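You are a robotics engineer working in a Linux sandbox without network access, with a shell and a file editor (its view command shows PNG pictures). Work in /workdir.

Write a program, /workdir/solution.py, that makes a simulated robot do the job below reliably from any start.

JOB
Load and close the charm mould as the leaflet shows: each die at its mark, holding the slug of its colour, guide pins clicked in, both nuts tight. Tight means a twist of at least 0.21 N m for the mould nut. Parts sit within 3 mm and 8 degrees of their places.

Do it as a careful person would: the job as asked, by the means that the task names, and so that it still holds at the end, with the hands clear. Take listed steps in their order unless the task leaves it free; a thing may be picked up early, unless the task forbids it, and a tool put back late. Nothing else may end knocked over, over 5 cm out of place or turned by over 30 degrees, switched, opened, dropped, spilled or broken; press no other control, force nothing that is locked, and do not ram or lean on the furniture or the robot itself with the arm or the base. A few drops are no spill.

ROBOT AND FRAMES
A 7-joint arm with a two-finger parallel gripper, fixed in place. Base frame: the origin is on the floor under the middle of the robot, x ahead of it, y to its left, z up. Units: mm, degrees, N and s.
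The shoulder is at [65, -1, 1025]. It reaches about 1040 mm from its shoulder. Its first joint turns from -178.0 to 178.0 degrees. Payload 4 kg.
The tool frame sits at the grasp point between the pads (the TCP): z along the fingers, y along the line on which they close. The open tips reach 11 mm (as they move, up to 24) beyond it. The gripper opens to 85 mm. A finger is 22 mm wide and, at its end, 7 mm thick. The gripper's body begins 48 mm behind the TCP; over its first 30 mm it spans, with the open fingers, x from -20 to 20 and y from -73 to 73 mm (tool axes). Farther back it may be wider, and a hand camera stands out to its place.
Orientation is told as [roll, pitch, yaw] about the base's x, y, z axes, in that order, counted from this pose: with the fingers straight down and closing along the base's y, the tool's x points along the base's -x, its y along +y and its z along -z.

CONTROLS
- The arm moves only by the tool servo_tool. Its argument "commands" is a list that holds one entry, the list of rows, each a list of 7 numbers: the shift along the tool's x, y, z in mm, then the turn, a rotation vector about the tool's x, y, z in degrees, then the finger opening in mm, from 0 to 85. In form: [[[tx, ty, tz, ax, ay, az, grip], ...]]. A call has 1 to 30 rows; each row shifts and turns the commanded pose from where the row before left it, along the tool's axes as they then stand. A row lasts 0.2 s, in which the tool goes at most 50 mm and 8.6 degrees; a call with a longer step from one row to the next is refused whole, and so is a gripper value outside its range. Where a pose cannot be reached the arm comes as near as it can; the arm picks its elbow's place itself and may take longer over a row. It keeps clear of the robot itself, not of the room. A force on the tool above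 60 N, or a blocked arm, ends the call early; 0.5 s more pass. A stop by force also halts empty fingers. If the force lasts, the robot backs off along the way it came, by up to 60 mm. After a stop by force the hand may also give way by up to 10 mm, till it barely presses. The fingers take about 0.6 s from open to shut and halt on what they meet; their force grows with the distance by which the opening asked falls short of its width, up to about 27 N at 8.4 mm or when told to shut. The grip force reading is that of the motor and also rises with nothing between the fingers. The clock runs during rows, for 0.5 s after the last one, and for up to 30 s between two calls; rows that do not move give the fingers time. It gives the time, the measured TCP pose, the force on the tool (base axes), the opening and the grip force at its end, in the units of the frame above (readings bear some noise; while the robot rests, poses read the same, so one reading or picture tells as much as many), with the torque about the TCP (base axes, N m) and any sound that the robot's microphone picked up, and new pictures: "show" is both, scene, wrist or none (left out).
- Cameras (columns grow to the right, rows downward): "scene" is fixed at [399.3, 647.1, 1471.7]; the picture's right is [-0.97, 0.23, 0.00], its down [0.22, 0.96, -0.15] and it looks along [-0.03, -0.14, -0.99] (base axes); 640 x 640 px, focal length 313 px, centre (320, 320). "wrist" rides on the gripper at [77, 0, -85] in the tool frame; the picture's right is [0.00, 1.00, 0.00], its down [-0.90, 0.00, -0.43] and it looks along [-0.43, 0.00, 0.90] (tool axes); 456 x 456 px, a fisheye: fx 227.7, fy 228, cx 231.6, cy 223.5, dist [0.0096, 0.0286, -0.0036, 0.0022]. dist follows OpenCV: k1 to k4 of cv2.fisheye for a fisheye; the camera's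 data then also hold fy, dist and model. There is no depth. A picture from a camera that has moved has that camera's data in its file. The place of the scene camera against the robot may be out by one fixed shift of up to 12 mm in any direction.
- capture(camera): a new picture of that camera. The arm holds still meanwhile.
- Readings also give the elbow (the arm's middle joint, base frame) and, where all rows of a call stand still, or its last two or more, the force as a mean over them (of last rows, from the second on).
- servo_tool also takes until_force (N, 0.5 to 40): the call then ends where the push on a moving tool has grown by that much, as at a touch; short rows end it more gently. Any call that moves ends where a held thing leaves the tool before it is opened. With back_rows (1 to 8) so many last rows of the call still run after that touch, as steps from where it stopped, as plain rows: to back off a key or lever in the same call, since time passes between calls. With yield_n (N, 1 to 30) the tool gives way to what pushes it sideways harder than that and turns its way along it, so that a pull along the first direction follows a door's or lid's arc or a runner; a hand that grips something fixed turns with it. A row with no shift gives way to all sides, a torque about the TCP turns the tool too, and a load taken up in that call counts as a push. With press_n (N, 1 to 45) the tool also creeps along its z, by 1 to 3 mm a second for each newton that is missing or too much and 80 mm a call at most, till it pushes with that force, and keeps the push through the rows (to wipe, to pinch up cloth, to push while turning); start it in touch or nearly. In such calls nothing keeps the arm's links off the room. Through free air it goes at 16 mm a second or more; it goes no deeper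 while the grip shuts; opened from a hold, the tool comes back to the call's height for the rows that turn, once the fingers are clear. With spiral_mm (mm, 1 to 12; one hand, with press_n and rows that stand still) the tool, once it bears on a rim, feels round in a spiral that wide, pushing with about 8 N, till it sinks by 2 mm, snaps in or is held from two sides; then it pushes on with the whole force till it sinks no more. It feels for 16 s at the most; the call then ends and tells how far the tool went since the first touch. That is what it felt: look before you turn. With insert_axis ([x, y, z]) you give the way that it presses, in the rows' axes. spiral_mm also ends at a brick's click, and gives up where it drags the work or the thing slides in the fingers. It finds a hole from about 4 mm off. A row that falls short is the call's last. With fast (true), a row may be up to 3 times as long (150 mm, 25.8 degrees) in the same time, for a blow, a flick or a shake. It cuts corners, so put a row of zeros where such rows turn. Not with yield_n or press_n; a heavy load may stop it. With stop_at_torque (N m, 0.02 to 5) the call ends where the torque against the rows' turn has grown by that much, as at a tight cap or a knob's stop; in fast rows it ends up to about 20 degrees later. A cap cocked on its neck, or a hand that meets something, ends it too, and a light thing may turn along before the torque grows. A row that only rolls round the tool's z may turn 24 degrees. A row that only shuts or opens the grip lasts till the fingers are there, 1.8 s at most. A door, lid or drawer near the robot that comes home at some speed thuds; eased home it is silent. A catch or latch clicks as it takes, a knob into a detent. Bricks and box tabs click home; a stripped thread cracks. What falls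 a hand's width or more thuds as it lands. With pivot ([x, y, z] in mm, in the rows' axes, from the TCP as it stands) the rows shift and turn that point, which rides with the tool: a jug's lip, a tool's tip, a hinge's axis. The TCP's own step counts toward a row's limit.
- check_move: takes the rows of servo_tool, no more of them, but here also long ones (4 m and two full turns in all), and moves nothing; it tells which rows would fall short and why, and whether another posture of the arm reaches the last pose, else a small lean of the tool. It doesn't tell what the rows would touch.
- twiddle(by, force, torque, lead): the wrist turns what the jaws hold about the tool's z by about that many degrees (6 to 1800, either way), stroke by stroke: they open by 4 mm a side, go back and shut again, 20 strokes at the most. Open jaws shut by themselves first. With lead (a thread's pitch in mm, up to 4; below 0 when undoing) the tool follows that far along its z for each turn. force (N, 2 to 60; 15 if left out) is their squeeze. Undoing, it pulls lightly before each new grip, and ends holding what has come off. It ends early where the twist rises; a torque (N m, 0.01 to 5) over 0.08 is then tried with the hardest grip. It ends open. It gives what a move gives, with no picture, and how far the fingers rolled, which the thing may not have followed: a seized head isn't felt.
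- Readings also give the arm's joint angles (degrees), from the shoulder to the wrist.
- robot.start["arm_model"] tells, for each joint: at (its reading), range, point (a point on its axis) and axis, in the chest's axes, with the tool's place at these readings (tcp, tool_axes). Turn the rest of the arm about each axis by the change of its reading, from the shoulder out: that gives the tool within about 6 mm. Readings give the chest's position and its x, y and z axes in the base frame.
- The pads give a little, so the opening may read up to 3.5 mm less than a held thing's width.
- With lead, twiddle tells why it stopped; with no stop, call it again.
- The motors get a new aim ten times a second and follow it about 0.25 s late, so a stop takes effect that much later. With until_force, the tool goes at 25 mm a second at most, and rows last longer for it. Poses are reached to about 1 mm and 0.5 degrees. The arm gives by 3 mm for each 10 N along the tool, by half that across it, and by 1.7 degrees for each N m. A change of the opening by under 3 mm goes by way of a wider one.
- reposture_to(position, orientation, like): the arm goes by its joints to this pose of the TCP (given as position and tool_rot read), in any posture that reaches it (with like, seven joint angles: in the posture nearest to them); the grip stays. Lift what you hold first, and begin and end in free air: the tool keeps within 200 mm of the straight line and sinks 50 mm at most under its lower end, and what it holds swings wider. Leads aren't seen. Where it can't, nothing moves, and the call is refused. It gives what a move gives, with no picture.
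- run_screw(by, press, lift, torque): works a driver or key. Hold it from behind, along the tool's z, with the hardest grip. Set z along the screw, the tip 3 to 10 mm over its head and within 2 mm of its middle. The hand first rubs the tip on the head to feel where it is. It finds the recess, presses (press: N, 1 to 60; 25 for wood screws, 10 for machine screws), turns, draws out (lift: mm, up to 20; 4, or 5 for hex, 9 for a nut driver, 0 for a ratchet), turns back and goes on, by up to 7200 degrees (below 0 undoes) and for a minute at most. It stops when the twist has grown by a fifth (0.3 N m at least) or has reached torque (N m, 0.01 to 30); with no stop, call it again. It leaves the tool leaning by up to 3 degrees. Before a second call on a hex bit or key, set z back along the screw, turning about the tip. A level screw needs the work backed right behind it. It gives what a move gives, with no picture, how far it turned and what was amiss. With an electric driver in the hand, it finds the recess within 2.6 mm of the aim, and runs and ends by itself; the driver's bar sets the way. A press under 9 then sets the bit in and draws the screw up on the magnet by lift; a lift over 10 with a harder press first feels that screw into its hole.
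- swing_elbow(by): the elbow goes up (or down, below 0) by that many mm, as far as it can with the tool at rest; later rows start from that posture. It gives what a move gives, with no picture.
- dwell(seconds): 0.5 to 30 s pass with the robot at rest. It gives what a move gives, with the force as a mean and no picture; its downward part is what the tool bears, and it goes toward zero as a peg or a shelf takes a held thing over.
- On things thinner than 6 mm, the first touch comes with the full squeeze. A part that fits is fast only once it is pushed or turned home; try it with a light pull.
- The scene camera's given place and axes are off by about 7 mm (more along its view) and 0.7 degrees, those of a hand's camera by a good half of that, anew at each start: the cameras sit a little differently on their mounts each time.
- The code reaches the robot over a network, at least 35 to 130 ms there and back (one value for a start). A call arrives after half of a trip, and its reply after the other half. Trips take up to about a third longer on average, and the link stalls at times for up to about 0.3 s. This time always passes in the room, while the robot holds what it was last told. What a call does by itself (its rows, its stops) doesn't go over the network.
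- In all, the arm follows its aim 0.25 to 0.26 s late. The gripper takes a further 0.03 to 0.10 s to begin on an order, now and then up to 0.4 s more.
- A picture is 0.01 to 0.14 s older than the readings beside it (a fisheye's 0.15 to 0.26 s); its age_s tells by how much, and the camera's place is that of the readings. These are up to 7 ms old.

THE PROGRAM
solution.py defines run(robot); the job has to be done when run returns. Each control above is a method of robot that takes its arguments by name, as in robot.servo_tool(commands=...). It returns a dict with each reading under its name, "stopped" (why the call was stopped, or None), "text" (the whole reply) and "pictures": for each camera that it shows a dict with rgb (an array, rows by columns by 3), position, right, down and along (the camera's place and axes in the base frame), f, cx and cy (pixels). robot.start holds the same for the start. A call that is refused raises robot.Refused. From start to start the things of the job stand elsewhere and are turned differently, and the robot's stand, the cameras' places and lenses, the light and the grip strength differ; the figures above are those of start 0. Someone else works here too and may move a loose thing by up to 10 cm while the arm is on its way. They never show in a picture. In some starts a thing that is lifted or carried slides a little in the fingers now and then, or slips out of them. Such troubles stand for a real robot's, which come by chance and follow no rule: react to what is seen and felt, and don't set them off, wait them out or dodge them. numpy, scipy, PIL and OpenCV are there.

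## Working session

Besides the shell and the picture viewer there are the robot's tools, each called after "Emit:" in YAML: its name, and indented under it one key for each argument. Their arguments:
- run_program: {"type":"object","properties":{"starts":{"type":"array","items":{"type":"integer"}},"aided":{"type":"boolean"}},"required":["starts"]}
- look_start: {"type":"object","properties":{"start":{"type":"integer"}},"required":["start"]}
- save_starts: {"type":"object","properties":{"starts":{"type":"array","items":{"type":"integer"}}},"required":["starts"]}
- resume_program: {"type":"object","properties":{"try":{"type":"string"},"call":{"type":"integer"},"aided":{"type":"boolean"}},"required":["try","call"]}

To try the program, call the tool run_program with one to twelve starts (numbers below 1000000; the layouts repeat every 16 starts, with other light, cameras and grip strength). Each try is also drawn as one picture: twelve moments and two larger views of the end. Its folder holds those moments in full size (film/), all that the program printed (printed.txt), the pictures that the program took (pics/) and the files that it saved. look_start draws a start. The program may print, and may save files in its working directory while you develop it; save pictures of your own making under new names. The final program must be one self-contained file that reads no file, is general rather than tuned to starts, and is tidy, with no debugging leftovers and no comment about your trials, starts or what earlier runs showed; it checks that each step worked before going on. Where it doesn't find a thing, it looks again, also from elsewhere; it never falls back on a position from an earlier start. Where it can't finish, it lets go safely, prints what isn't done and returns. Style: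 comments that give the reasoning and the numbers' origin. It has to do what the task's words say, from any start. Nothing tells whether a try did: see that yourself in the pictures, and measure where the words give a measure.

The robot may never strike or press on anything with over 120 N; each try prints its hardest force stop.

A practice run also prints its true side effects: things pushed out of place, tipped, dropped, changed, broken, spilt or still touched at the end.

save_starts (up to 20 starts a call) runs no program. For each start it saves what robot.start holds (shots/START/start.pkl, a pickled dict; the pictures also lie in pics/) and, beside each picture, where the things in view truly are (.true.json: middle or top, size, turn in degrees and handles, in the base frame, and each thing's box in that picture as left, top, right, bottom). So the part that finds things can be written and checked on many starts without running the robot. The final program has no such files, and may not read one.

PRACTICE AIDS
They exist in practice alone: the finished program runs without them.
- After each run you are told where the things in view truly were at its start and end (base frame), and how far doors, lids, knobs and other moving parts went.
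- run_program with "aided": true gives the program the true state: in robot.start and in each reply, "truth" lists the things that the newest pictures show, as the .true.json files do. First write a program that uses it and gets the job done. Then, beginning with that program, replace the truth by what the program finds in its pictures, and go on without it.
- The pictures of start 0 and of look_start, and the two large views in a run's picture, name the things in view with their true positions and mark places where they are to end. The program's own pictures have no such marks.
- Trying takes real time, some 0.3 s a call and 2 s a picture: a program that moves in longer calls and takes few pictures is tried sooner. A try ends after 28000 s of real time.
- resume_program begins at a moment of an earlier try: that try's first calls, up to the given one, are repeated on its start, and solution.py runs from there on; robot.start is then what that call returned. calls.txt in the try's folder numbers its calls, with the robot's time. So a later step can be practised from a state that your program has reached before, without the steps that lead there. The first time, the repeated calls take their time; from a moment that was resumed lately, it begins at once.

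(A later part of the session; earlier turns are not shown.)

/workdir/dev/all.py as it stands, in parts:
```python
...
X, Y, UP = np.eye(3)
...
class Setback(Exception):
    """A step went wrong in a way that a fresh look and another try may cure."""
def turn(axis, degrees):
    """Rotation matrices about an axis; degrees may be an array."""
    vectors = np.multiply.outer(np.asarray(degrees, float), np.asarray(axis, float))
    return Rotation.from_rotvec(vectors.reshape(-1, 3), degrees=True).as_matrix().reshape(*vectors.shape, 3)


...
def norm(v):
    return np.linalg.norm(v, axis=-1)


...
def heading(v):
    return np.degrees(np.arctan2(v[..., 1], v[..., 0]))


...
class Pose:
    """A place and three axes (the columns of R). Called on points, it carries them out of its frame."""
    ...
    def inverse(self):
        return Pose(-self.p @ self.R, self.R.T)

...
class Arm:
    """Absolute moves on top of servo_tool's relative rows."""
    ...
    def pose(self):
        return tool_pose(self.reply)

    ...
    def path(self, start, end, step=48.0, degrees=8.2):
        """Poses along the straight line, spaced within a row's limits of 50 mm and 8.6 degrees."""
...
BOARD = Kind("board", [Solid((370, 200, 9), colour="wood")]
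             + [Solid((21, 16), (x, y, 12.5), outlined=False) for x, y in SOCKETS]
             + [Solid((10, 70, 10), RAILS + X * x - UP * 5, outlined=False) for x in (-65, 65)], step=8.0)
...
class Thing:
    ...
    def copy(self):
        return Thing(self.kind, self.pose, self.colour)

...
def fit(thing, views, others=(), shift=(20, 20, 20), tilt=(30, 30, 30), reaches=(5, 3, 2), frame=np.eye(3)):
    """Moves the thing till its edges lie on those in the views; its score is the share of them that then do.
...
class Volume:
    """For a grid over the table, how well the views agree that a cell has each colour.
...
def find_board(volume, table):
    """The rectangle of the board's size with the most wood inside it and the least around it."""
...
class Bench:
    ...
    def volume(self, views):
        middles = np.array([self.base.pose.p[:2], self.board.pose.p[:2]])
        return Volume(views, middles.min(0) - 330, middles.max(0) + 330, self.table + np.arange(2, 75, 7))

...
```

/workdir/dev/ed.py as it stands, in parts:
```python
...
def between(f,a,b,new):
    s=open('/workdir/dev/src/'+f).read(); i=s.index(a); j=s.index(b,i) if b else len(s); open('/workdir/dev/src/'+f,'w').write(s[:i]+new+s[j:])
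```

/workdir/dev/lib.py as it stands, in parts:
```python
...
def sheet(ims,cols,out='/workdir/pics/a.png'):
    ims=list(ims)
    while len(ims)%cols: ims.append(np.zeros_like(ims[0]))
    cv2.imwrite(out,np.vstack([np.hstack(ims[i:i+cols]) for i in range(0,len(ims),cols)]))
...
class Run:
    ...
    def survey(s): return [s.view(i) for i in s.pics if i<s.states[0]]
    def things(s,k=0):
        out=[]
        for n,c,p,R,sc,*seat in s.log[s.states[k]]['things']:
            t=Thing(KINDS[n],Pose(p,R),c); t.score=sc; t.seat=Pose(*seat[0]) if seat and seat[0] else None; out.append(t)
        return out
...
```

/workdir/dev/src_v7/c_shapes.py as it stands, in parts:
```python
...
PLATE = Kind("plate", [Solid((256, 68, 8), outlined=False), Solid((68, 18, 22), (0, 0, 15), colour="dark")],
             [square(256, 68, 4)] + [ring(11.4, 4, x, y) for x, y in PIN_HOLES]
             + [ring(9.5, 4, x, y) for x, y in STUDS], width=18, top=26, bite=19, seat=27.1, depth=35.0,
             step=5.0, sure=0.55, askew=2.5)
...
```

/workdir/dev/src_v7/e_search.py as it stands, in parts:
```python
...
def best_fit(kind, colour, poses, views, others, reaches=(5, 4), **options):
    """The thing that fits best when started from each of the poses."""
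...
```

```bash
cd /workdir/dev; cat src/e_search.py; cat g8.py; grep -n -E "STUDS|PIN_HOLES|BOARD|^BASE" src/c_shapes.py; grep -h "^   board" ../runs/0{13,14,15,16,17,18,21}_*/dbg.txt | awk '{print $2}' | sort | uniq -c | tr '\n' ' '
```

```text
# ------------------------------------------------------------------------------------------- search

# Scores of fits: the kit's parts reach 0.6 to 0.95, from afar less; look-alikes stay under 0.6.
FAINT, LIKELY, CERTAIN = 0.35, 0.5, 0.68
Blob = collections.namedtuple("Blob", "p cells lengthwise contrast")


class Volume:
    """For a grid over the table, how well the views agree that a cell has each colour.

    The agreement is a geometric mean: it lets one of many views be blocked, but wants at least two.
    """

    STEP = 2.5

    def __init__(self, views, low, high, heights):
        self.views = views
        ticks = [heights] + [np.arange(low[k], high[k], self.STEP) for k in (1, 0)]
        self.points = np.stack(np.meshgrid(*map(np.float32, ticks), indexing="ij")[::-1], -1)
        count = np.zeros(self.points.shape[:3], np.float32)
        self.agreement = {colour: np.zeros_like(count) for colour in views[0].maps if colour != "clear"}
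        for view, k in itertools.product(views, range(len(heights))):
            uv = view.project(self.points[k]).astype(np.float32)
            seen = view.sample("clear", uv) > 0.99
            count[k] += seen
            for colour, total in self.agreement.items():
                total[k] += np.log(view.sample(colour, uv) + 0.08) * seen
        for total in self.agreement.values():
            total[:] = (np.exp(total / np.maximum(count, 1)) - 0.08) * (count >= 2)

    def blobs(self, colour, size, least):
        """The patches of about this size that stand out, the clearest first."""
        volume, sigma = self.agreement[colour], size / 4 / self.STEP
        near, far = (ndimage.gaussian_filter(volume, (0.8, s, s), mode="constant") for s in (sigma, 2.5 * sigma))
        bump = near - far
        cells = np.argwhere((bump == ndimage.maximum_filter(bump, (5, 7, 7))) & (bump > least))
        found = []
        for k, j, i in sorted(cells.tolist(), key=lambda cell: -bump[tuple(cell)])[:150]:
            patches, _ = ndimage.label(volume[k] > 0.5 * volume[k, j, i])
            patch = self.points[k][patches == patches[j, i]].astype(float)
            patch = patch[norm(patch - self.points[k, j, i]) < 70]
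            lengthwise = np.linalg.svd(patch - patch.mean(0), full_matrices=False)[2][0]
            # A part stands out to nearly every side, unlike a corner or a strip of something larger.
            inner, outer = (ndimage.map_coordinates(volume[k], (ring(share * size / self.STEP, 0, j, i)[1:, :2]).T, order=1)
                            for share in (0.66, 1.64))
            found.append(Blob(self.points[k, j, i].astype(float), patch, heading(lengthwise), np.percentile(inner - outer, 30)))
        return found


def nearest(views, point):
    return sorted(views, key=lambda view: norm(view.camera.p - point))[:7]


def best_fit(kind, colour, poses, views, others, reaches=(5, 4), **options):
    """The thing that fits best when started from each of the poses."""
    tries = [Thing(kind, pose, colour) for pose in poses]
    views = nearest(views, poses[0].p)
    for thing in tries:
        fit(thing, views, others, reaches=reaches, **options)
    best = max(tries, key=lambda thing: thing.score)
    fit(best, views, others, reaches=(3, 2), **options)
    return best


def find_base(volume):
    """The base shows by its marks in a row, of which one may be missed; they also tell whose pocket is which."""
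    marks = [(colour, blob.p) for colour in COLOURS for blob in volume.blobs(colour, 14, 0.02)[:30] if len(blob.cells) < 70]
    slots = np.array([[x, MARK_Y, 0] for x in POCKETS])
    guesses = []
    for (_, a), (_, b) in itertools.permutations(marks, 2):
        for i, j in ((0, 3), (0, 2), (1, 3)):
            if abs(norm((b - a)[:2]) - (POCKETS[j] - POCKETS[i])) < 6:
                R = turn(UP, heading(b - a))
                pose = Pose((a + b) / 2 - R @ (slots[i] + slots[j]) / 2, R)
                votes = len({colour for colour, p in marks if norm((pose(slots) - p) * [1, 1, 0.5]).min() < 7})
                if votes >= 3:
                    guesses.append((votes, pose))
    found = []
    for _, pose in sorted(guesses, key=lambda guess: -guess[0])[:10]:
        found.append(best_fit(BASE, None, [pose], volume.views, (), tilt=(0.3, 0.3, 5)))
        if found[-1].score > 0.7:
            break
    base = max((base for base in found if base.score > 0.5), key=lambda base: base.score, default=None)
    if not base:
        raise Setback("the mould base is not to be seen")
    spots = base.pose(slots[:, None] + ring(5, 0, count=6))
    tints = {colour: sum(view.sample(colour, view.project(spots)).mean(1) for view in volume.views) for colour in COLOURS}
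    base.marks = max(itertools.permutations(COLOURS), key=lambda order: sum(tints[c][k] for k, c in enumerate(order)))
    return base


def find_board(volume, table):
    """The rectangle of the board's size with the most wood inside it and the least around it."""
    wood, points = volume.agreement["wood"][0, ::2, ::2], volume.points[0, ::2, ::2]
    y, x = np.mgrid[-46:47, -46:47] * 2 * volume.STEP
    best = (-1, None)
    for yaw in range(0, 180, 2):
        outside = (np.abs(np.dstack([x, y]) @ turn(UP, yaw)[:2, :2]) - BOARD.solids[0].half[:2]).max(-1)
        inner, outer = (outside > -25) & (outside < 0), (outside > 0) & (outside < 15)
        match = cv2.filter2D(wood, -1, inner / inner.sum() - outer / outer.sum(), borderType=cv2.BORDER_CONSTANT)
        if match.max() > best[0]:
            best = (match.max(), Pose([*points.reshape(-1, 3)[match.argmax(), :2], table + 4.5], turn(UP, yaw)))
    board = best_fit(BOARD, None, [best[1]], volume.views, (), shift=(9, 9, 1), tilt=(0.05, 0.05, 3))
    if board.score < 0.3:
        raise Setback("the board with the parts is not to be seen")
    return board


def standing_pins(places, views, others):
    """Pins fitted upright at each of the places, the best first."""
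    pins = [best_fit(PIN, None, [Pose(p)], views, others, shift=(4, 4, 1), tilt=(1, 1, 1)) for p in places]
    return sorted(pins, key=lambda pin: -pin.score)


def socket_places(board):
    return [board.pose((x, y, 4.5 + PIN.top)) for x, y in SOCKETS]


def orient_board(board, views):
    """The pins in their sockets tell which end of the board is which."""
    ends = [Thing(BOARD, board.pose @ Pose((0, 0, 0), turn(UP, yaw))) for yaw in (0, 180)]
    board.pose = max(ends, key=lambda end: sum(pin.score for pin in standing_pins(socket_places(end), views, [end]))).pose


def find_leaflet(cloud, table, views, toward):
    """The steep plane through most of the high feature points, and its end on the side of the point toward."""
    high = cloud[(cloud[:, 2] > table + 70) & (cloud[:, 2] < table + 290)]
    if len(high) < 20:
        return None
    trios = high[np.random.default_rng(0).integers(len(high), size=(600, 3))]
    normals = unit(np.cross(trios[:, 1] - trios[:, 0], trios[:, 2] - trios[:, 0]))
    on_plane = (np.abs(high @ normals.T - dot(normals, trios[:, 0])) < 4) & (np.abs(normals[:, 2]) < 0.6) & (norm(normals) > 0.5)
    points = high[on_plane[:, on_plane.sum(0).argmax()]]
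    if len(points) < 20:
        return None
    middle = points.mean(0)
    normal = np.linalg.svd(points - middle, full_matrices=False)[2][2]
    across = unit(np.cross(normal, UP))
    across *= np.sign(across @ (toward - middle))
    upward = np.cross(across, normal)
    upward *= np.sign(upward[2])
    length, _, height = 2 * LEAFLET.solids[0].half
    # The print ends a little short of the sheet; the fit finds the edge itself.
    middle = middle + across * (np.percentile((points - middle) @ across, 97) - length / 2)
    middle = middle + upward * ((table - middle[2]) / upward[2] + height / 2)
    R = np.c_[across, np.cross(upward, across), upward]
    return best_fit(LEAFLET, None, [Pose(middle + across * s, R) for s in range(0, 70, 10)], views, (),
                    shift=(10, 3, 3), tilt=(2, 0.5, 2), frame=R)


def lying_pins(volume, table):
    """Poses at which the views agree on streaks of a pin's size, and how well: steel has no colour to go by."""
    step, found = 1.5, []
    low, high = volume.points[0, 0, 0], volume.points[0, -1, -1]
    grid = np.dstack(np.meshgrid(np.arange(low[0], high[0], step), np.arange(low[1], high[1], step), 0.0)).astype(np.float32)
    window = np.dstack(np.mgrid[-32:33, -32:33][::-1]) * step
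    # It lies on the table, the board, the loose plate or the base.
    for floor in (0, 9, 17, BASE_HEIGHT):
        grid[..., 2] = table + floor + PIN.width / 2
        streaks, total = 0, 0.3
        for view in volume.views:
            uv = view.project(grid)
            flat = np.sqrt(np.abs(view.sample("rgb", uv)))
            slope = (cv2.Sobel(flat, -1, 1, 0) + 1j * cv2.Sobel(flat, -1, 0, 1)) / 8
            weight = (view.sample("clear", uv) > 0.99) * (200 / np.maximum(norm(grid - view.camera.p), 200)) ** 2
            # Squared as complex numbers, opposite slopes add up; those of wood grain stay under 0.025.
            streaks = streaks + weight * (slope ** 2).sum(-1) / ((np.abs(slope) ** 2).sum(-1) + 0.025 ** 2)
            total = total + weight
        for way in range(0, 180, 10):
            long, wide = np.abs(window @ turn(UP, way)[:2, :2]).transpose(2, 0, 1)
            on, beyond, beside = (long < 25) & (wide < 6), (np.abs(long - 40) < 8) & (wide < 6), (long < 25) & (np.abs(wide - 11) < 3)
            match = cv2.filter2D(np.float32(-(streaks / total * np.exp(-2j * np.radians(way))).real), -1,
                                 on / on.sum() - 0.7 * beyond / beyond.sum() - 0.2 * beside / beside.sum())
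            found += [(match[j, i], Pose(grid[j, i], turn(UP, way) @ turn(Y, 90)))
                      for j, i in np.argwhere((match > 0.2) & (match == cv2.dilate(match, np.ones((15, 15)))))]
    found = sorted(found, key=lambda entry: -entry[0])[:400]
    return [(match, pose) for k, (match, pose) in enumerate(found)
            if all(norm((pose.p - better.p)[:2]) > 10 for _, better in found[:k])]


def unlike_steel(pin, views, others):
    """Edges alone may be those of a shadow or a strip of wood; a pin also shows nearly whole and has no colour."""
    axis = pin.pose(np.outer(np.linspace(-24, 24, 13), UP))
    views = [view for view in nearest(views, pin.pose.p) if view.sample("clear", view.project(axis)).mean() > 0.5]
    shown, whole = (sum(len(model_edges(pin, view, hiding)[0]) for view in views) + 1 for hiding in (others, ()))
    tints = [max(view.sample(name, view.project(axis)).mean() for name in ("wood", *COLOURS)) for view in views]
    return 0.4 * ramp(shown / whole, 0.8, 0.2) + 0.3 * ramp(np.mean(tints or 1), 0.15, 0.6)


def starting_poses(kind, blob, stance):
    """Where fits may start for a blob."""
    if kind is PLATE and stance in ("standing", "propped") and len(blob.cells) > 60:
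        tips = [(0, 0)] if stance == "standing" else itertools.product((-12, 0, 12), (-10, -5, 0, 5, 10))
        return [Pose(blob.cells.mean(0), turn(UP, blob.lengthwise) @ turn(X, roll) @ turn(Y, pitch)) @ Pose(-UP * z)
                for roll, pitch in tips for z in (10, 18)]
    if kind is PLATE or kind is PIN and stance != "standing":
        return []
    if stance == "lying":
        return [Pose(blob.p, turn(UP, yaw) @ turn(Y, 90)) for yaw in range(0, 180 if kind.round else 360, 30)]
    places, tips, yaws = [blob.p], [np.eye(3)], [0] if kind.round else (0, 22, 45, 67)
    if stance == "beside":
        # A shadow or glare may draw a blob aside.
        places, yaws = blob.p + ring(14, 0, count=6)[1:], yaws[::2]
    if stance == "propped":
        tips = [turn(turn(UP, way) @ X, 20) for way in (0, 90, 180, 270)]
    return [Pose(place, tip @ turn(UP, yaw)) for place in places for tip in tips for yaw in yaws]


def overlap(thing, others):
    """How deep the thing's skin lies in any of the others, the deepest tenth aside."""
    skin = thing.pose(thing.kind.skin[::23])
    return max((-np.percentile(other.distance(skin), 10) for other in others), default=0.0)


def rest(thing, views, others, table):
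    """Lays a part that is nearly level quite level, on the table or the board if it is that near to one."""
    axis = thing.pose.R[:, 2]
    normals = [axis, unit(UP - axis * axis[2])] if thing.kind.round else thing.pose.R.T
    normal = max(normals, key=lambda normal: abs(normal[2]))
    tip = swing(normal * np.sign(normal[2]), UP)
    if norm(rotvec(tip)) > thing.kind.askew:
        return False
    thing.pose = thing.pose.turned(tip, thing.pose.p)
    gaps = thing.pose(thing.kind.corners)[:, 2].min() - table - np.array([0, 2 * BOARD.solids[0].half[2]])
    gap = gaps[np.abs(gaps).argmin()]
    if abs(gap) < 2:
        thing.pose += -UP * gap
    fit(thing, nearest(views, thing.pose.p), others, shift=(3, 3, 0.1 if abs(gap) < 2 else 2), tilt=(0.02, 0.02, 5), reaches=(3, 2))
    return True


def find_parts(volume, kind, colour, others, relief, count, doubt):
    """Up to count loose parts of a kind; doubt tells for a thing how much speaks for its being a look-alike."""
    def gap(pose):
        return relief.headroom(pose(kind.skin), 0)

    def promise(blob):
        return (blob.contrast + 0.1) * np.exp(-5 * doubt(Thing(kind, Pose(blob.p), colour)))

    def starts(stance):
        if kind is PIN and stance == "lying":
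            streaks = sorted(lying_pins(volume, relief.table), key=lambda entry: 2 * doubt(Thing(PIN, entry[1])) - entry[0])
            return [[pose @ Pose((0, 0, z), turn(X, yaw)) for z in (-4, 4) for yaw in (-4, 4)] for _, pose in streaks[:12]]
        return [[pose if kind is PLATE else pose + -UP * gap(pose) for pose in starting_poses(kind, blob, stance)] for blob in blobs]

    blobs = sorted((blob for blob in volume.blobs(colour or kind.solids[-1].colour or "thin", kind.width, 0.05)
                    if all(other.distance(blob.p) > 0 for other in others if other.kind.radius < 50)), key=promise)[:-13:-1]
    found = []
    for stance in ("standing", "propped", "lying", "beside"):
        for poses in starts(stance):
            if poses and all(thing.distance(poses[0].p) > 3 for thing, plain in found if plain):
                # Glare may shift a blob by a fifth of the part's width.
                thing = best_fit(kind, colour, poses, volume.views, others, reaches=(max(kind.width // 3.4, 5), 5, 4))
                if kind is DIE:
                    # Only its bore tells which way up a die is, and a bore in glare shows weakly.
                    upset = best_fit(DIE, colour, [thing.pose @ Pose((0, 0, 0), turn(X, 180))], volume.views, others, reaches=())
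                    thing = upset if upset.score > thing.score + 0.15 else thing
                if thing.score > FAINT:
                    level = rest(thing, volume.views, others, relief.table)
                    sunk = max(overlap(thing, others), relief.table - thing.pose(kind.corners)[:, 2].min())
                    thing.score -= doubt(thing) + 0.1 * ramp(gap(thing.pose), 5, 12) + ramp(sunk, 2.8, 5)
                    thing.score -= unlike_steel(thing, volume.views, others) if kind is PIN else 0
                    # Only a level part that fits well makes it needless to try the other stances.
                    found.append((thing, level and thing.score > CERTAIN))
        found.sort(key=lambda entry: -entry[0].score)
        found = [entry for k, entry in enumerate(found)
                 if all(better.distance(entry[0].pose.p) > 3 for better, _ in found[:k])]
        if sum(plain or thing.score > CERTAIN + 0.1 and stance != "standing" for thing, plain in found) >= count:
            break
    return [thing for thing, _ in found[:count] if thing.score > FAINT]


from lib import *
import resource
for name in sys.argv[1:]:
    r=Run(name); r.mount=r.m0; V=r.survey(); T=r.truth([i for i in r.pics if i<r.states[0]])
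    class R: start=r.log[0]['reply']
    j=Job(R); t0=time.process_time(); j.arm.shift=lambda *a:None; j.overview=lambda *a:V[:7]; j.close_views=lambda:V[7:]; j.take_stock=lambda *a:print("STOCK",end=" "); j.survey(0)
    def err(th): return min([norm(o.pose.p-th.pose.p) for o in T if o.kind is th.kind and (th.kind is not DIE or o.colour==th.colour)],default=-1)
    print(name,f'{time.process_time()-t0:.0f}s {resource.getrusage(0).ru_maxrss>>10}MB table {j.table:.1f} lf {j.leaflet and round(j.leaflet.score,2)} n={len(j.parts)}',' '.join(f'{t.kind.name[:3]}{t.score*100:.0f}'+(f'/ERR{err(t):.0f}' if err(t)>2.5 else '')+(f'/t{angle(t.pose.R[:,2],UP):.0f}' if angle(t.pose.R[:,2],UP)>1 else '') for t in [j.base]+j.parts))
69:PIN_HOLES = ((-108.0, 20.0), (108.0, -20.0))
70:STUDS = ((-112.0, -17.0), (112.0, 17.0))
73:BASE_HEIGHT, STUD_TOP = 25.4, 58.0
76:BASE = Kind("base", [Solid((260, 96, BASE_HEIGHT), (0, 0, -BASE_HEIGHT / 2), outlined=False)]
77:            + [Solid((8, STUD_TOP), (x, y, STUD_TOP / 2)) for x, y in STUDS],
79:            + [ring(10.5, 0, x, y) for x, y in PIN_HOLES], step=5.0)
80:BOARD = Kind("board", [Solid((370, 200, 9), colour="wood")]
90:             [square(256, 68, 4)] + [ring(11.4, 4, x, y) for x, y in PIN_HOLES]
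91:             + [ring(9.5, 4, x, y) for x, y in STUDS], width=18, top=26, bite=19, seat=27.1, depth=35.0,
      3 0.28       1 0.29       1 0.46       1 0.47       3 0.49       2 0.50       2 0.51       2 0.52       1 0.53       7 0.54      10 0.55       6 0.56       3 0.57       3 0.58       3 0.59       7 0.60       4 0.61       3 0.62       8 0.63       8 0.64      11 0.65      14 0.66       8 0.67      18 0.68      12 0.69      16 0.70       9 0.71       7 0.72      13 0.73       2 0.74       4 0.75       1 0.76       4 0.77       1 0.78       1 0.81 
```

```bash
cd /workdir/dev; cat lib.py | head -60; cat > bd1.py <<'E'
from lib import *
r=Run('021_start124'); r.mount=r.m0; V=r.survey()
print(len(V), [ (s) for s in r.states])
for s in r.states:
    b=[t for t in r.log[s]['things'] if t[0]=='board'][0]; print(s, b[2].round(1), round(heading(b[3][:,0]),1), round(b[4],2))
E
python3 bd1.py
```

```text
import glob,pickle,time,sys,os
os.environ.setdefault('OMP_NUM_THREADS','1'); os.environ.setdefault('OPENBLAS_NUM_THREADS','1')
exec(compile(''.join(open(f).read() for f in sorted(glob.glob('/workdir/dev/src/*.py'))),'/workdir/dev/all.py','exec'))
open('/workdir/dev/all.py','w').write(''.join(open(f).read() for f in sorted(glob.glob('/workdir/dev/src/*.py'))))
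np.set_printoptions(precision=2,suppress=True,linewidth=170)
def logs(pat='0[01][09]'):
    return sorted(glob.glob(f'/workdir/runs/{pat}_start*/log.pkl'),key=lambda s:int(s.split('start')[1].split('/')[0]))
def reply(l): return dict(l['read'],pictures=dict(wrist=l['pic']))
def load(f,n=10):
    log=pickle.load(open(f,'rb')); r=reply(log[0]); pic=log[0]['pic']
    C=np.array([pic[k] for k in ('right','down','along')]).T
    m0=Pose((np.array(pic['position'])-r['position'])@C)
    cf=f.replace('log.pkl','cal.pkl')
    if os.path.exists(cf): p,R,cloud=pickle.load(open(cf,'rb')); m=Pose(p,R)
    else:
        m,cloud=calibrate([View(reply(l),m0) for l in log[:n]],m0); pickle.dump((m.p,m.R,cloud),open(cf,'wb'))
    log[0]['truth']=log[0]['read']['truth']
    return log,[View(reply(l),m) for l in log],m,cloud
def truths(log,rng):
    T=[]
    for i in rng:
        for t in log[i]['truth']:
            if not any(o['name']==t['name'] and norm(np.array(o['centre'])-t['centre'])<8 for o in T): T.append(t)
    return T
def thing_of(t):
    n=t['name']; c=np.array(t['centre'],float); R=turn(UP,t.get('yaw',0))
    if 'die' in n: return Thing(DIE,Pose(c,R),dict(h='red',s='yellow',f='blue',b='green')[n[0]])
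    if 'base' in n: return Thing(BASE,Pose(c-[0,0,16.6],R))
    if 'plate' in n: return Thing(PLATE,Pose(c-[0,0,11],R))
    if 'board' in n: return Thing(BOARD,Pose([c[0],c[1],784.5],R))
    for k,K in (('slug',SLUG),('pin',PIN),('collar',COLLAR),('nut',NUT)):
        if k in n: return Thing(K,Pose(c,R))
def draw(v,things,sc=3,box=None,others=None):
    im=cv2.resize((v.rgb[...,::-1]*255*(0.6+0.4*v.maps['clear'][...,None]/255)).astype(np.uint8),None,fx=sc,fy=sc,interpolation=cv2.INTER_CUBIC)
    for t in things:
        p,_,_=model_edges(t,v,things if others is None else others)
        for q in v.project(p): cv2.circle(im,tuple(((q+.5)*sc-.5).round().astype(int).tolist()),1 if sc>2 else 0,(255,0,255),-1)
    if box is not None:
        c,h=box; im=cv2.getRectSubPix(im,(int(2*h*sc),int(2*h*sc)),tuple(map(float,(v.project(c)+.5)*sc)))
    return im
def sheet(ims,cols,out='/workdir/pics/a.png'):
    ims=list(ims)
    while len(ims)%cols: ims.append(np.zeros_like(ims[0]))
    cv2.imwrite(out,np.vstack([np.hstack(ims[i:i+cols]) for i in range(0,len(ims),cols)]))
KINDS={k.name:k for k in (BASE,BOARD,LEAFLET,DIE,SLUG,PIN,PLATE,COLLAR,NUT)}
class Run:
    def __init__(s,name):
        s.name=name; s.log=pickle.load(open(glob.glob(f'/workdir/runs/{name}*/log.pkl')[0],'rb'))
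        s.states=[i for i,l in enumerate(s.log) if l['call']=='state']
        pic=s.log[0]['reply']['pictures']['wrist']; C=np.array([pic[k] for k in ('right','down','along')]).T
        s.m0=s.mount=Pose((np.array(pic['position'])-s.log[0]['reply']['position'])@C)
        if s.states: s.mount=Pose(*s.log[s.states[0]]['mount']); s.table=s.log[s.states[0]]['table']
        s.pics=[i for i,l in enumerate(s.log) if l['call']!='state' and i and 'wrist' in l['reply'].get('pictures',{})]
    def view(s,i): return View(s.log[i]['reply'],s.mount)
    def survey(s): return [s.view(i) for i in s.pics if i<s.states[0]]
    def things(s,k=0):
        out=[]
        for n,c,p,R,sc,*seat in s.log[s.states[k]]['things']:
            t=Thing(KINDS[n],Pose(p,R),c); t.score=sc; t.seat=Pose(*seat[0]) if seat and seat[0] else None; out.append(t)
        return out
15 [21, 56, 57, 165, 203, 205, 243, 257, 283, 354, 367, 628, 645, 654, 670, 679, 695, 704, 717, 726, 742, 758, 775, 788, 804, 815]
21 [510.3 238.2 785. ] -43.9 0.33
56 [512.4 240.3 784.9] -43.9 0.28
57 [512.4 240.3 784.9] -43.9 0.28
165 [512.4 240.3 784.9] -43.9 0.28
203 [512.8 240.6 784.9] -43.8 0.28
205 [512.8 240.6 784.9] -43.8 0.28
243 [512.7 240.5 784.8] -43.8 0.29
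257 [512.7 240.5 784.8] -43.8 0.29
283 [558.1 287.2 783.5] -43.7 0.73
354 [558.1 287.2 783.5] -43.7 0.73
367 [557.8 287.1 783.4] -43.7 0.69
628 [557.8 287.1 783.4] -43.7 0.69
645 [557.7 287.3 783.3] -43.7 0.7
654 [557.7 287.3 783.3] -43.7 0.7
670 [557.6 287.5 783.3] -43.7 0.71
679 [557.6 287.5 783.3] -43.7 0.71
695 [557.5 287.3 783.2] -43.7 0.7
704 [557.5 287.3 783.2] -43.7 0.7
717 [557.7 287.2 783.3] -43.7 0.69
726 [557.7 287.2 783.3] -43.7 0.69
742 [557.8 287.1 783.3] -43.7 0.68
758 [557.8 287.1 783.3] -43.7 0.68
775 [557.6 287.2 783.3] -43.7 0.7
788 [557.6 287.2 783.3] -43.7 0.7
804 [557.4 287.4 783.3] -43.7 0.68
815 [557.4 287.4 783.3] -43.7 0.68
```

```bash
cd /workdir/dev; cat > bd2.py <<'E'
from lib import *
r=Run('021_start124'); V=r.survey(); table=r.table
ims=[]
for views in (V[:7],V[3:]):
    vol=Volume(views,np.array([-85,-150.]),np.array([945,880.]),table+np.arange(2,10,4))
    w=vol.agreement['wood'][0]
    try:
        b=find_board(vol,table); print(b.pose.p,heading(b.pose.R[:,0]),b.score)
    except Setback as e: print(e)
    im=np.dstack([np.clip(w*255,0,255).astype(np.uint8)]*3).copy()
    for P,c in ((b.pose,(0,0,255)),(Pose([558,287,784],turn(UP,-43.7)),(0,255,0))):
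        q=(P([(-185,-100,0),(185,-100,0),(185,100,0),(-185,100,0)])[:,:2]-[-85,-150])/2.5
        cv2.polylines(im,[q.astype(np.int32)],True,c,1)
    ims.append(cv2.resize(im,(456,456)))
ims+= [V[i].rgb[...,::-1].__mul__(255).astype(np.uint8) for i in (3,4,5,6)]
sheet(ims,3)
E
python3 bd2.py
```

```text
[558.17 286.92 783.43] 136.14639671565783 0.522408275263631
[510.72 238.39 782.82] 136.15947269970312 0.36231286027833715
```

View /workdir/pics/a.png

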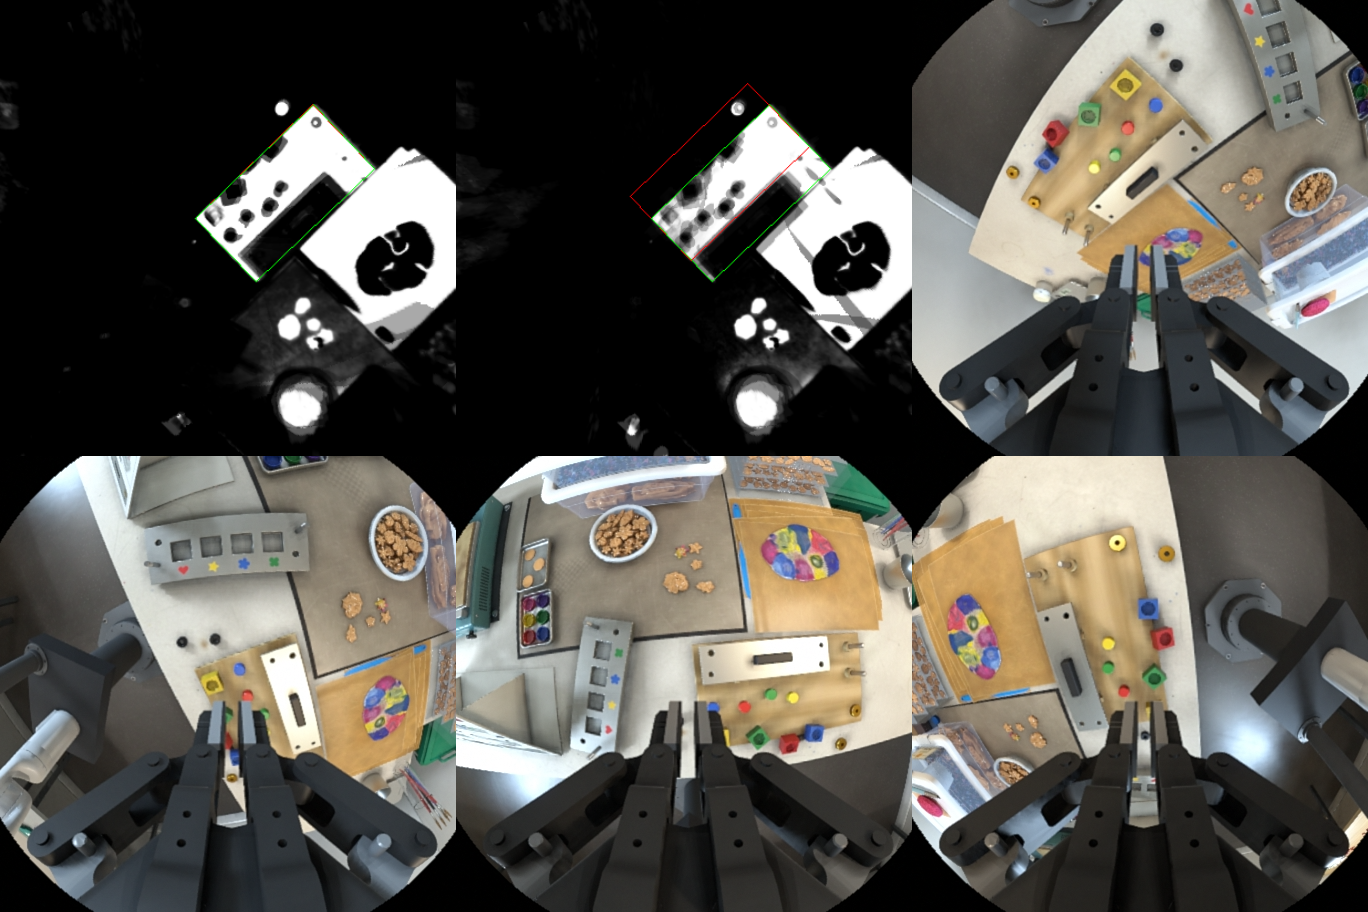

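```bash
cd /workdir/dev; cp -r src src_v8; python3 - <<'E'
from ed import *
between('src/e_search.py','def find_board(volume, table):','def standing_pins', '''def find_board(volume, table):
    """The rectangle of the board's size with much wood inside it, little around it, and edges that fit.

    The plate covers a long side and brown paper may adjoin that, so the colour alone may favour a wrong place.
    """
    wood, points = volume.agreement["wood"][0, ::2, ::2], volume.points[0, ::2, ::2]
    y, x = np.mgrid[-46:47, -46:47] * 2 * volume.STEP
    yaws, matches = np.arange(0, 180, 2), []
    for yaw in yaws:
        outside = (np.abs(np.dstack([x, y]) @ turn(UP, yaw)[:2, :2]) - BOARD.solids[0].half[:2]).max(-1)
        inner, outer = (outside > -25) & (outside < 0), (outside > 0) & (outside < 15)
        matches.append(cv2.filter2D(wood, -1, inner / inner.sum() - outer / outer.sum(), borderType=cv2.BORDER_CONSTANT))
    match, yaw = np.max(matches, axis=0), yaws[np.argmax(matches, axis=0)]
    peaks = sorted(map(tuple, np.argwhere(match == ndimage.maximum_filter(match, 7))), key=lambda cell: -match[cell])[:4]
    boards = {cell: best_fit(BOARD, None, [Pose([*points[cell][:2], table + 4.5], turn(UP, yaw[cell]))], volume.views, (),
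                             shift=(9, 9, 1), tilt=(0.05, 0.05, 3)) for cell in peaks}
    board = boards[max(peaks, key=lambda cell: match[cell] + boards[cell].score)]
    if board.score < 0.3:
        raise Setback("the board with the parts is not to be seen")
    return board


''')
E
grep -n -A3 "^def standing_pins" src/e_search.py | head; cat ed.py
cat > bd3.py <<'E'
from lib import *
import inspect
src=open('src/e_search.py').read(); a=src.index('def find_board'); b=src.index('def standing_pins')
exec(src[a:b].replace("    board = boards[max","    global _C; _C=[(match[c],boards[c]) for c in peaks]\n    board = boards[max"))
names=sorted({os.path.basename(os.path.dirname(f)) for f in glob.glob('/workdir/runs/0[12][1-8]_*/log.pkl')})
for name in names[int(sys.argv[1])::2]:
    try:
        r=Run(name); V=r.survey()
        if len(V)<12 or name[:3] in ('011','012'): continue
        good=max((t for k in range(len(r.states)) for t in r.things(k) if t.kind is BOARD),key=lambda t:t.score)
    except Exception as e: continue
    o=name+f' L{int(name.split("start")[1])%16}'
    for views in (V[:7],V[3:]):
        vol=Volume(views,np.array([-85,-150.]),np.array([945,880.]),r.table+np.array([6. if len(views)==7 else 2.]))
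        try: bd=find_board(vol,r.table)
        except Setback: pass
        ok=[m+b.score for m,b in _C if norm(b.pose.p-good.pose.p)<8]; bad=[m+b.score for m,b in _C if norm(b.pose.p-good.pose.p)>=8]
        o+=f' | {max(ok,default=0):.2f} vs {max(bad,default=0):.2f} first{int(norm(_C[0][1].pose.p-good.pose.p)<8)}'
    print(o,flush=True)
E
(python3 bd3.py 0 > bd0.txt & python3 bd3.py 1 > bd1.txt; wait); cat bd0.txt bd1.txt | sort -k2,2V | cut -c1-90
```

```text
109:def standing_pins(places, views, others):
110-    """Pins fitted upright at each of the places, the best first."""
111-    pins = [best_fit(PIN, None, [Pose(p)], views, others, shift=(4, 4, 1), tilt=(1, 1, 1)) for p in places]
112-    return sorted(pins, key=lambda pin: -pin.score)
def sub(f,a,b):
    s=open('/workdir/dev/src/'+f).read(); assert s.count(a)==1,(f,a,s.count(a)); open('/workdir/dev/src/'+f,'w').write(s.replace(a,b))
def between(f,a,b,new):
    s=open('/workdir/dev/src/'+f).read(); i=s.index(a); j=s.index(b,i) if b else len(s); open('/workdir/dev/src/'+f,'w').write(s[:i]+new+s[j:])Traceback (most recent call last):
  File "<stdin>", line 2, in <module>
  File "/workdir/dev/ed.py", line 4, in between
    s=open('/workdir/dev/src/'+f).read(); i=s.index(a); j=s.index(b,i) if b else len(s); open('/workdir/dev/src/'+f,'w').write(s[:i]+new+s[j:])
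      ~~~~^^^^^^^^^^^^^^^^^^^^^^^
FileNotFoundError: [Errno 2] No such file or directory: '/workdir/dev/src/src/e_search.py'
Traceback (most recent call last):
  File "/workdir/dev/bd3.py", line 17, in <module>
    ok=[m+b.score for m,b in _C if norm(b.pose.p-good.pose.p)<8]; bad=[m+b.score for m,b in _C if norm(b.pose.p-good.pose.p)>=8]
                             ^^
NameError: name '_C' is not defined
Traceback (most recent call last):
  File "/workdir/dev/bd3.py", line 17, in <module>
    ok=[m+b.score for m,b in _C if norm(b.pose.p-good.pose.p)<8]; bad=[m+b.score for m,b in _C if norm(b.pose.p-good.pose.p)>=8]
                             ^^
NameError: name '_C' is not defined
```

```bash
cd /workdir/dev; python3 - <<'E'
from ed import *
between('e_search.py','def find_board(volume, table):','def standing_pins', '''def find_board(volume, table):
    """The rectangle of the board's size with much wood inside it, little around it, and edges that fit.

    The plate covers a long side and brown paper may adjoin that, so the colour alone may favour a wrong place.
    """
    wood, points = volume.agreement["wood"][0, ::2, ::2], volume.points[0, ::2, ::2]
    y, x = np.mgrid[-46:47, -46:47] * 2 * volume.STEP
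    yaws, matches = np.arange(0, 180, 2), []
    for yaw in yaws:
        outside = (np.abs(np.dstack([x, y]) @ turn(UP, yaw)[:2, :2]) - BOARD.solids[0].half[:2]).max(-1)
        inner, outer = (outside > -25) & (outside < 0), (outside > 0) & (outside < 15)
        matches.append(cv2.filter2D(wood, -1, inner / inner.sum() - outer / outer.sum(), borderType=cv2.BORDER_CONSTANT))
    match, yaw = np.max(matches, axis=0), yaws[np.argmax(matches, axis=0)]
    peaks = sorted(map(tuple, np.argwhere(match == ndimage.maximum_filter(match, 7))), key=lambda cell: -match[cell])[:4]
    boards = {cell: best_fit(BOARD, None, [Pose([*points[cell][:2], table + 4.5], turn(UP, yaw[cell]))], volume.views, (),
                             shift=(9, 9, 1), tilt=(0.05, 0.05, 3)) for cell in peaks}
    board = boards[max(peaks, key=lambda cell: match[cell] + boards[cell].score)]
    if board.score < 0.3:
        raise Setback("the board with the parts is not to be seen")
    return board


''')
E
(python3 bd3.py 0 > bd0.txt & python3 bd3.py 1 > bd1.txt; wait); cat bd0.txt bd1.txt | sort -k2,2V | cut -c5-90
```

```text
start48 L0 | 1.09 vs 0.92 first1 | 1.02 vs 0.98 first1
start64 L0 | 1.10 vs 0.86 first1 | 1.04 vs 0.96 first1
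start112 L0 | 1.15 vs 0.93 first1 | 1.02 vs 1.14 first1
start81 L1 | 1.16 vs 0.86 first1 | 0.95 vs 0.96 first0
start113 L1 | 1.23 vs 0.87 first1 | 0.00 vs 1.04 first0
start113 L1 | 1.23 vs 0.86 first1 | 0.00 vs 1.04 first0
start50 L2 | 1.09 vs 0.86 first1 | 1.00 vs 1.02 first0
start66 L2 | 1.12 vs 0.88 first1 | 1.02 vs 1.06 first0
start82 L2 | 1.13 vs 0.88 first1 | 1.02 vs 1.00 first0
start114 L2 | 1.14 vs 0.89 first1 | 0.98 vs 0.99 first0
start130 L2 | 1.10 vs 0.85 first1 | 1.00 vs 1.00 first0
start99 L3 | 1.08 vs 0.84 first1 | 0.94 vs 1.02 first0
start115 L3 | 1.05 vs 0.87 first1 | 0.93 vs 1.03 first0
start100 L4 | 1.09 vs 0.95 first1 | 0.00 vs 0.95 first0
start53 L5 | 1.06 vs 0.86 first1 | 0.00 vs 1.03 first0
start69 L5 | 1.05 vs 0.87 first1 | 0.00 vs 1.02 first0
start117 L5 | 1.04 vs 0.86 first1 | 0.00 vs 1.03 first0
start54 L6 | 1.23 vs 0.85 first1 | 1.03 vs 0.98 first1
start70 L6 | 1.18 vs 0.83 first1 | 1.03 vs 0.96 first1
start86 L6 | 1.23 vs 0.88 first1 | 1.04 vs 0.93 first1
start118 L6 | 1.23 vs 0.86 first1 | 1.05 vs 1.04 first1
start118 L6 | 1.23 vs 0.86 first1 | 1.02 vs 1.06 first1
start134 L6 | 1.17 vs 0.83 first1 | 1.01 vs 0.98 first1
start103 L7 | 1.09 vs 0.85 first1 | 0.96 vs 0.94 first0
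start119 L7 | 1.11 vs 0.86 first1 | 0.92 vs 0.97 first0
start56 L8 | 1.14 vs 0.86 first1 | 0.95 vs 1.00 first0
start72 L8 | 1.23 vs 0.89 first1 | 0.99 vs 1.02 first0
start120 L8 | 1.21 vs 0.88 first1 | 0.99 vs 1.00 first1
start89 L9 | 1.08 vs 0.88 first1 | 0.94 vs 0.95 first1
start121 L9 | 1.10 vs 0.89 first1 | 0.98 vs 1.04 first1
start106 L10 | 1.22 vs 0.88 first1 | 0.99 vs 1.02 first0
start122 L10 | 1.16 vs 0.86 first1 | 0.93 vs 1.04 first0
start91 L11 | 1.14 vs 0.80 first1 | 0.99 vs 0.97 first0
start108 L12 | 0.95 vs 0.77 first1 | 0.87 vs 0.85 first0
start124 L12 | 0.90 vs 0.83 first1 | 0.84 vs 0.91 first0
start124 L12 | 0.92 vs 0.83 first1 | 0.85 vs 0.77 first0
start109 L13 | 1.04 vs 0.67 first1 | 0.00 vs 0.60 first0
start141 L13 | 1.22 vs 0.85 first1 | 0.00 vs 0.94 first0
start62 L14 | 1.10 vs 0.78 first1 | 0.93 vs 0.85 first1
start78 L14 | 1.17 vs 0.87 first1 | 0.94 vs 0.89 first0
start94 L14 | 1.12 vs 0.78 first1 | 0.92 vs 0.82 first0
start111 L15 | 1.16 vs 0.86 first1 | 0.00 vs 1.10 first0
```

```bash
cd /workdir/dev; cat > bd4.py <<'E'
from lib import *
src=open('src/e_search.py').read(); a=src.index('def find_board'); b=src.index('def standing_pins')
exec(src[a:b].replace("    board = boards[max","    global _C; _C=[(match[c],boards[c]) for c in peaks]\n    board = boards[max"))
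ims=[]
for name in ('021_start113','021_start124','021_start130'):
    r=Run(name); V=r.survey()
    good=max((t for k in range(len(r.states)) for t in r.things(k) if t.kind is BOARD),key=lambda t:t.score)
    for views,z in ((V[:7],6.),(V[3:],2.),(V[3:],9.)):
        vol=Volume(views,np.array([-85,-150.]),np.array([945,880.]),r.table+np.array([z]))
        try: bd=find_board(vol,r.table)
        except Setback: pass
        print(name,z,[f'{m:.2f}+{b.score:.2f}@{norm(b.pose.p-good.pose.p):.0f}' for m,b in _C])
        im=np.dstack([np.clip(vol.agreement['wood'][0]*255,0,255).astype(np.uint8)]*3).copy()
        for P,c in [(b.pose,(0,0,255)) for m,b in _C]+[(good.pose,(0,255,0))]:
            q=(P([(-185,-100,0),(185,-100,0),(185,100,0),(-185,100,0)])[:,:2]-[-85,-150])/2.5
            cv2.polylines(im,[q.astype(np.int32)],True,c,1)
        ims.append(im)
sheet(ims,3)
E
python3 bd4.py
```

```text
021_start113 6.0 ['0.55+0.68@1', '0.43+0.37@314', '0.42+0.36@363', '0.41+0.45@256']
021_start113 2.0 ['0.44+0.24@313', '0.44+0.60@252', '0.42+0.41@351', '0.42+0.44@361']
021_start113 9.0 ['0.44+0.22@312', '0.42+0.44@361', '0.41+0.51@2', '0.37+0.63@256']
021_start124 6.0 ['0.40+0.52@0', '0.38+0.40@67', '0.35+0.48@242', '0.32+0.26@31']
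021_start124 2.0 ['0.35+0.36@68', '0.34+0.50@1', '0.34+0.42@243', '0.33+0.18@246']
021_start124 9.0 ['0.37+0.37@68', '0.35+0.50@1', '0.31+0.38@231', '0.31+0.42@243']
021_start130 6.0 ['0.54+0.56@0', '0.42+0.44@256', '0.36+0.33@65', '0.34+0.35@364']
021_start130 2.0 ['0.46+0.54@249', '0.43+0.57@1', '0.35+0.50@311', '0.34+0.50@358']
021_start130 9.0 ['0.46+0.57@1', '0.38+0.55@249', '0.34+0.51@358', '0.34+0.50@311']
```

View /workdir/pics/a.png

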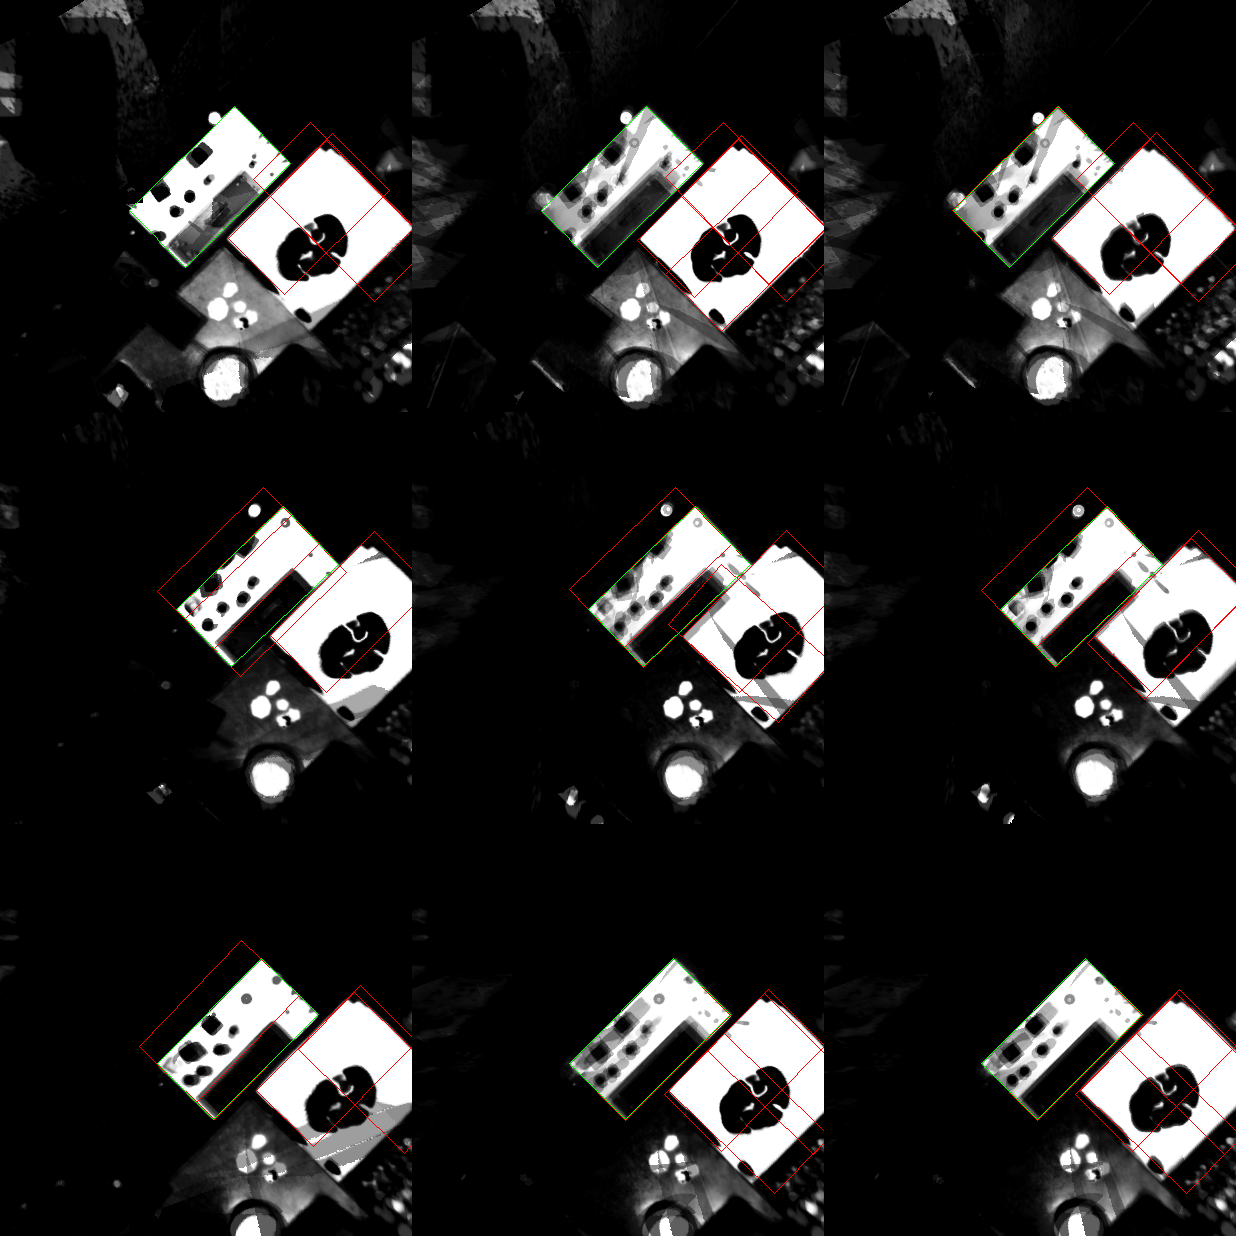

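```bash
cd /workdir/dev; grep -n -E "RAILS|SOCKETS" src/c_shapes.py; cat > bd5.py <<'E'
from lib import *
names=sorted({os.path.basename(os.path.dirname(f)) for f in glob.glob('/workdir/runs/0[12][1-8]_*/log.pkl')})
out={}
for name in names[int(sys.argv[1])::2]:
    try:
        r=Run(name); V=r.survey()
        if len(V)<12 or name[:3] in ('011','012'): continue
        good=max((t for k in range(len(r.states)) for t in r.things(k) if t.kind is BOARD),key=lambda t:t.score)
        first=[t for t in r.things(len(r.states)-1) if t.kind is BOARD][0]
        plate=[t for t in r.things(0) if t.kind is PLATE][0]
    except Exception as e: continue
    class R: start=r.log[0]['reply']
    sh=Arm(R).shoulder
    W=[]
    for views,z in ((V[:7],6.),(V[3:],2.),(V[3:],9.)):
        vol=Volume(views,np.array([-85,-150.]),np.array([945,880.]),r.table+np.array([z])); W.append(vol.agreement['wood'][0,::2,::2].copy())
    out[name]=(W,vol.points[0,::2,::2],good.pose.p,good.pose.R,sh)
    print(name[9:],int(name.split("start")[1])%16,round(norm((good.pose.p-sh)[:2])),first.pose.inverse(plate.pose.p)[:2].round(),round(norm(first.pose.p-good.pose.p)),end=' | ')
pickle.dump(out,open(f'bd5_{sys.argv[1]}.pkl','wb'))
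E
(python3 bd5.py 0 > bd0.txt & python3 bd5.py 1 > bd1.txt; wait); cat bd0.txt bd1.txt
```

```text
71:SOCKETS = ((145.0, 70.0), (145.0, 15.0))
72:RAILS = np.array([-45.0, 58.5, 14.5])   # on the board, midway between the tops of the two rails that bear the plate
81:             + [Solid((21, 16), (x, y, 12.5), outlined=False) for x, y in SOCKETS]
82:             + [Solid((10, 70, 10), RAILS + X * x - UP * 5, outlined=False) for x in (-65, 65)], step=8.0)
48 0 599 [-46.  60.] 0 | 53 5 545 [-45.  60.] 0 | 56 8 513 [-45.  60.] 0 | 64 0 600 [-46.  60.] 0 | 69 5 546 [-45.  60.] 0 | 72 8 513 [-45.  60.] 0 | 81 1 495 [-45.  60.] 0 | 86 6 544 [-45.  60.] 0 | 91 11 444 [-45.  60.] 0 | 100 4 443 [-45.  60.] 0 | 106 10 501 [-45.  60.] 0 | 109 13 495 [-45.  60.] 0 | 111 15 495 [-45.  60.] 0 | 118 6 544 [-46.  60.] 0 | 122 10 501 [-45.  59.] 0 | 112 0 600 [-46.  60.] 0 | 114 2 594 [-47.  60.] 0 | 120 8 513 [-45.  60.] 0 | 113 1 495 [-47.  59.] 0 | 124 12 575 [-45.  60.] 1 | 134 6 545 [-50.  63.] 6 | 50 2 594 [-46.  60.] 0 | 54 6 545 [-47.  59.] 0 | 62 14 515 [-45.  60.] 0 | 66 2 595 [-46.  60.] 0 | 70 6 544 [-46.  60.] 0 | 78 14 515 [-46.  60.] 0 | 82 2 594 [-45.  60.] 0 | 89 9 592 [-45.  60.] 0 | 94 14 515 [-45.  60.] 1 | 103 7 543 [-46.  60.] 0 | 108 12 574 [-45.  61.] 0 | 99 3 595 [-46.  60.] 1 | 115 3 594 [-45.  60.] 0 | 119 7 543 [-46.  60.] 0 | 124 12 575 [-52.  61.] 0 | 113 1 495 [-45.  60.] 1 | 117 5 545 [-46.  60.] 0 | 121 9 593 [-45.  60.] 0 | 118 6 543 [-47.  61.] 0 | 130 2 594 [-46.  60.] 0 | 141 13 496 [-46.  59.] 0 | 
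```

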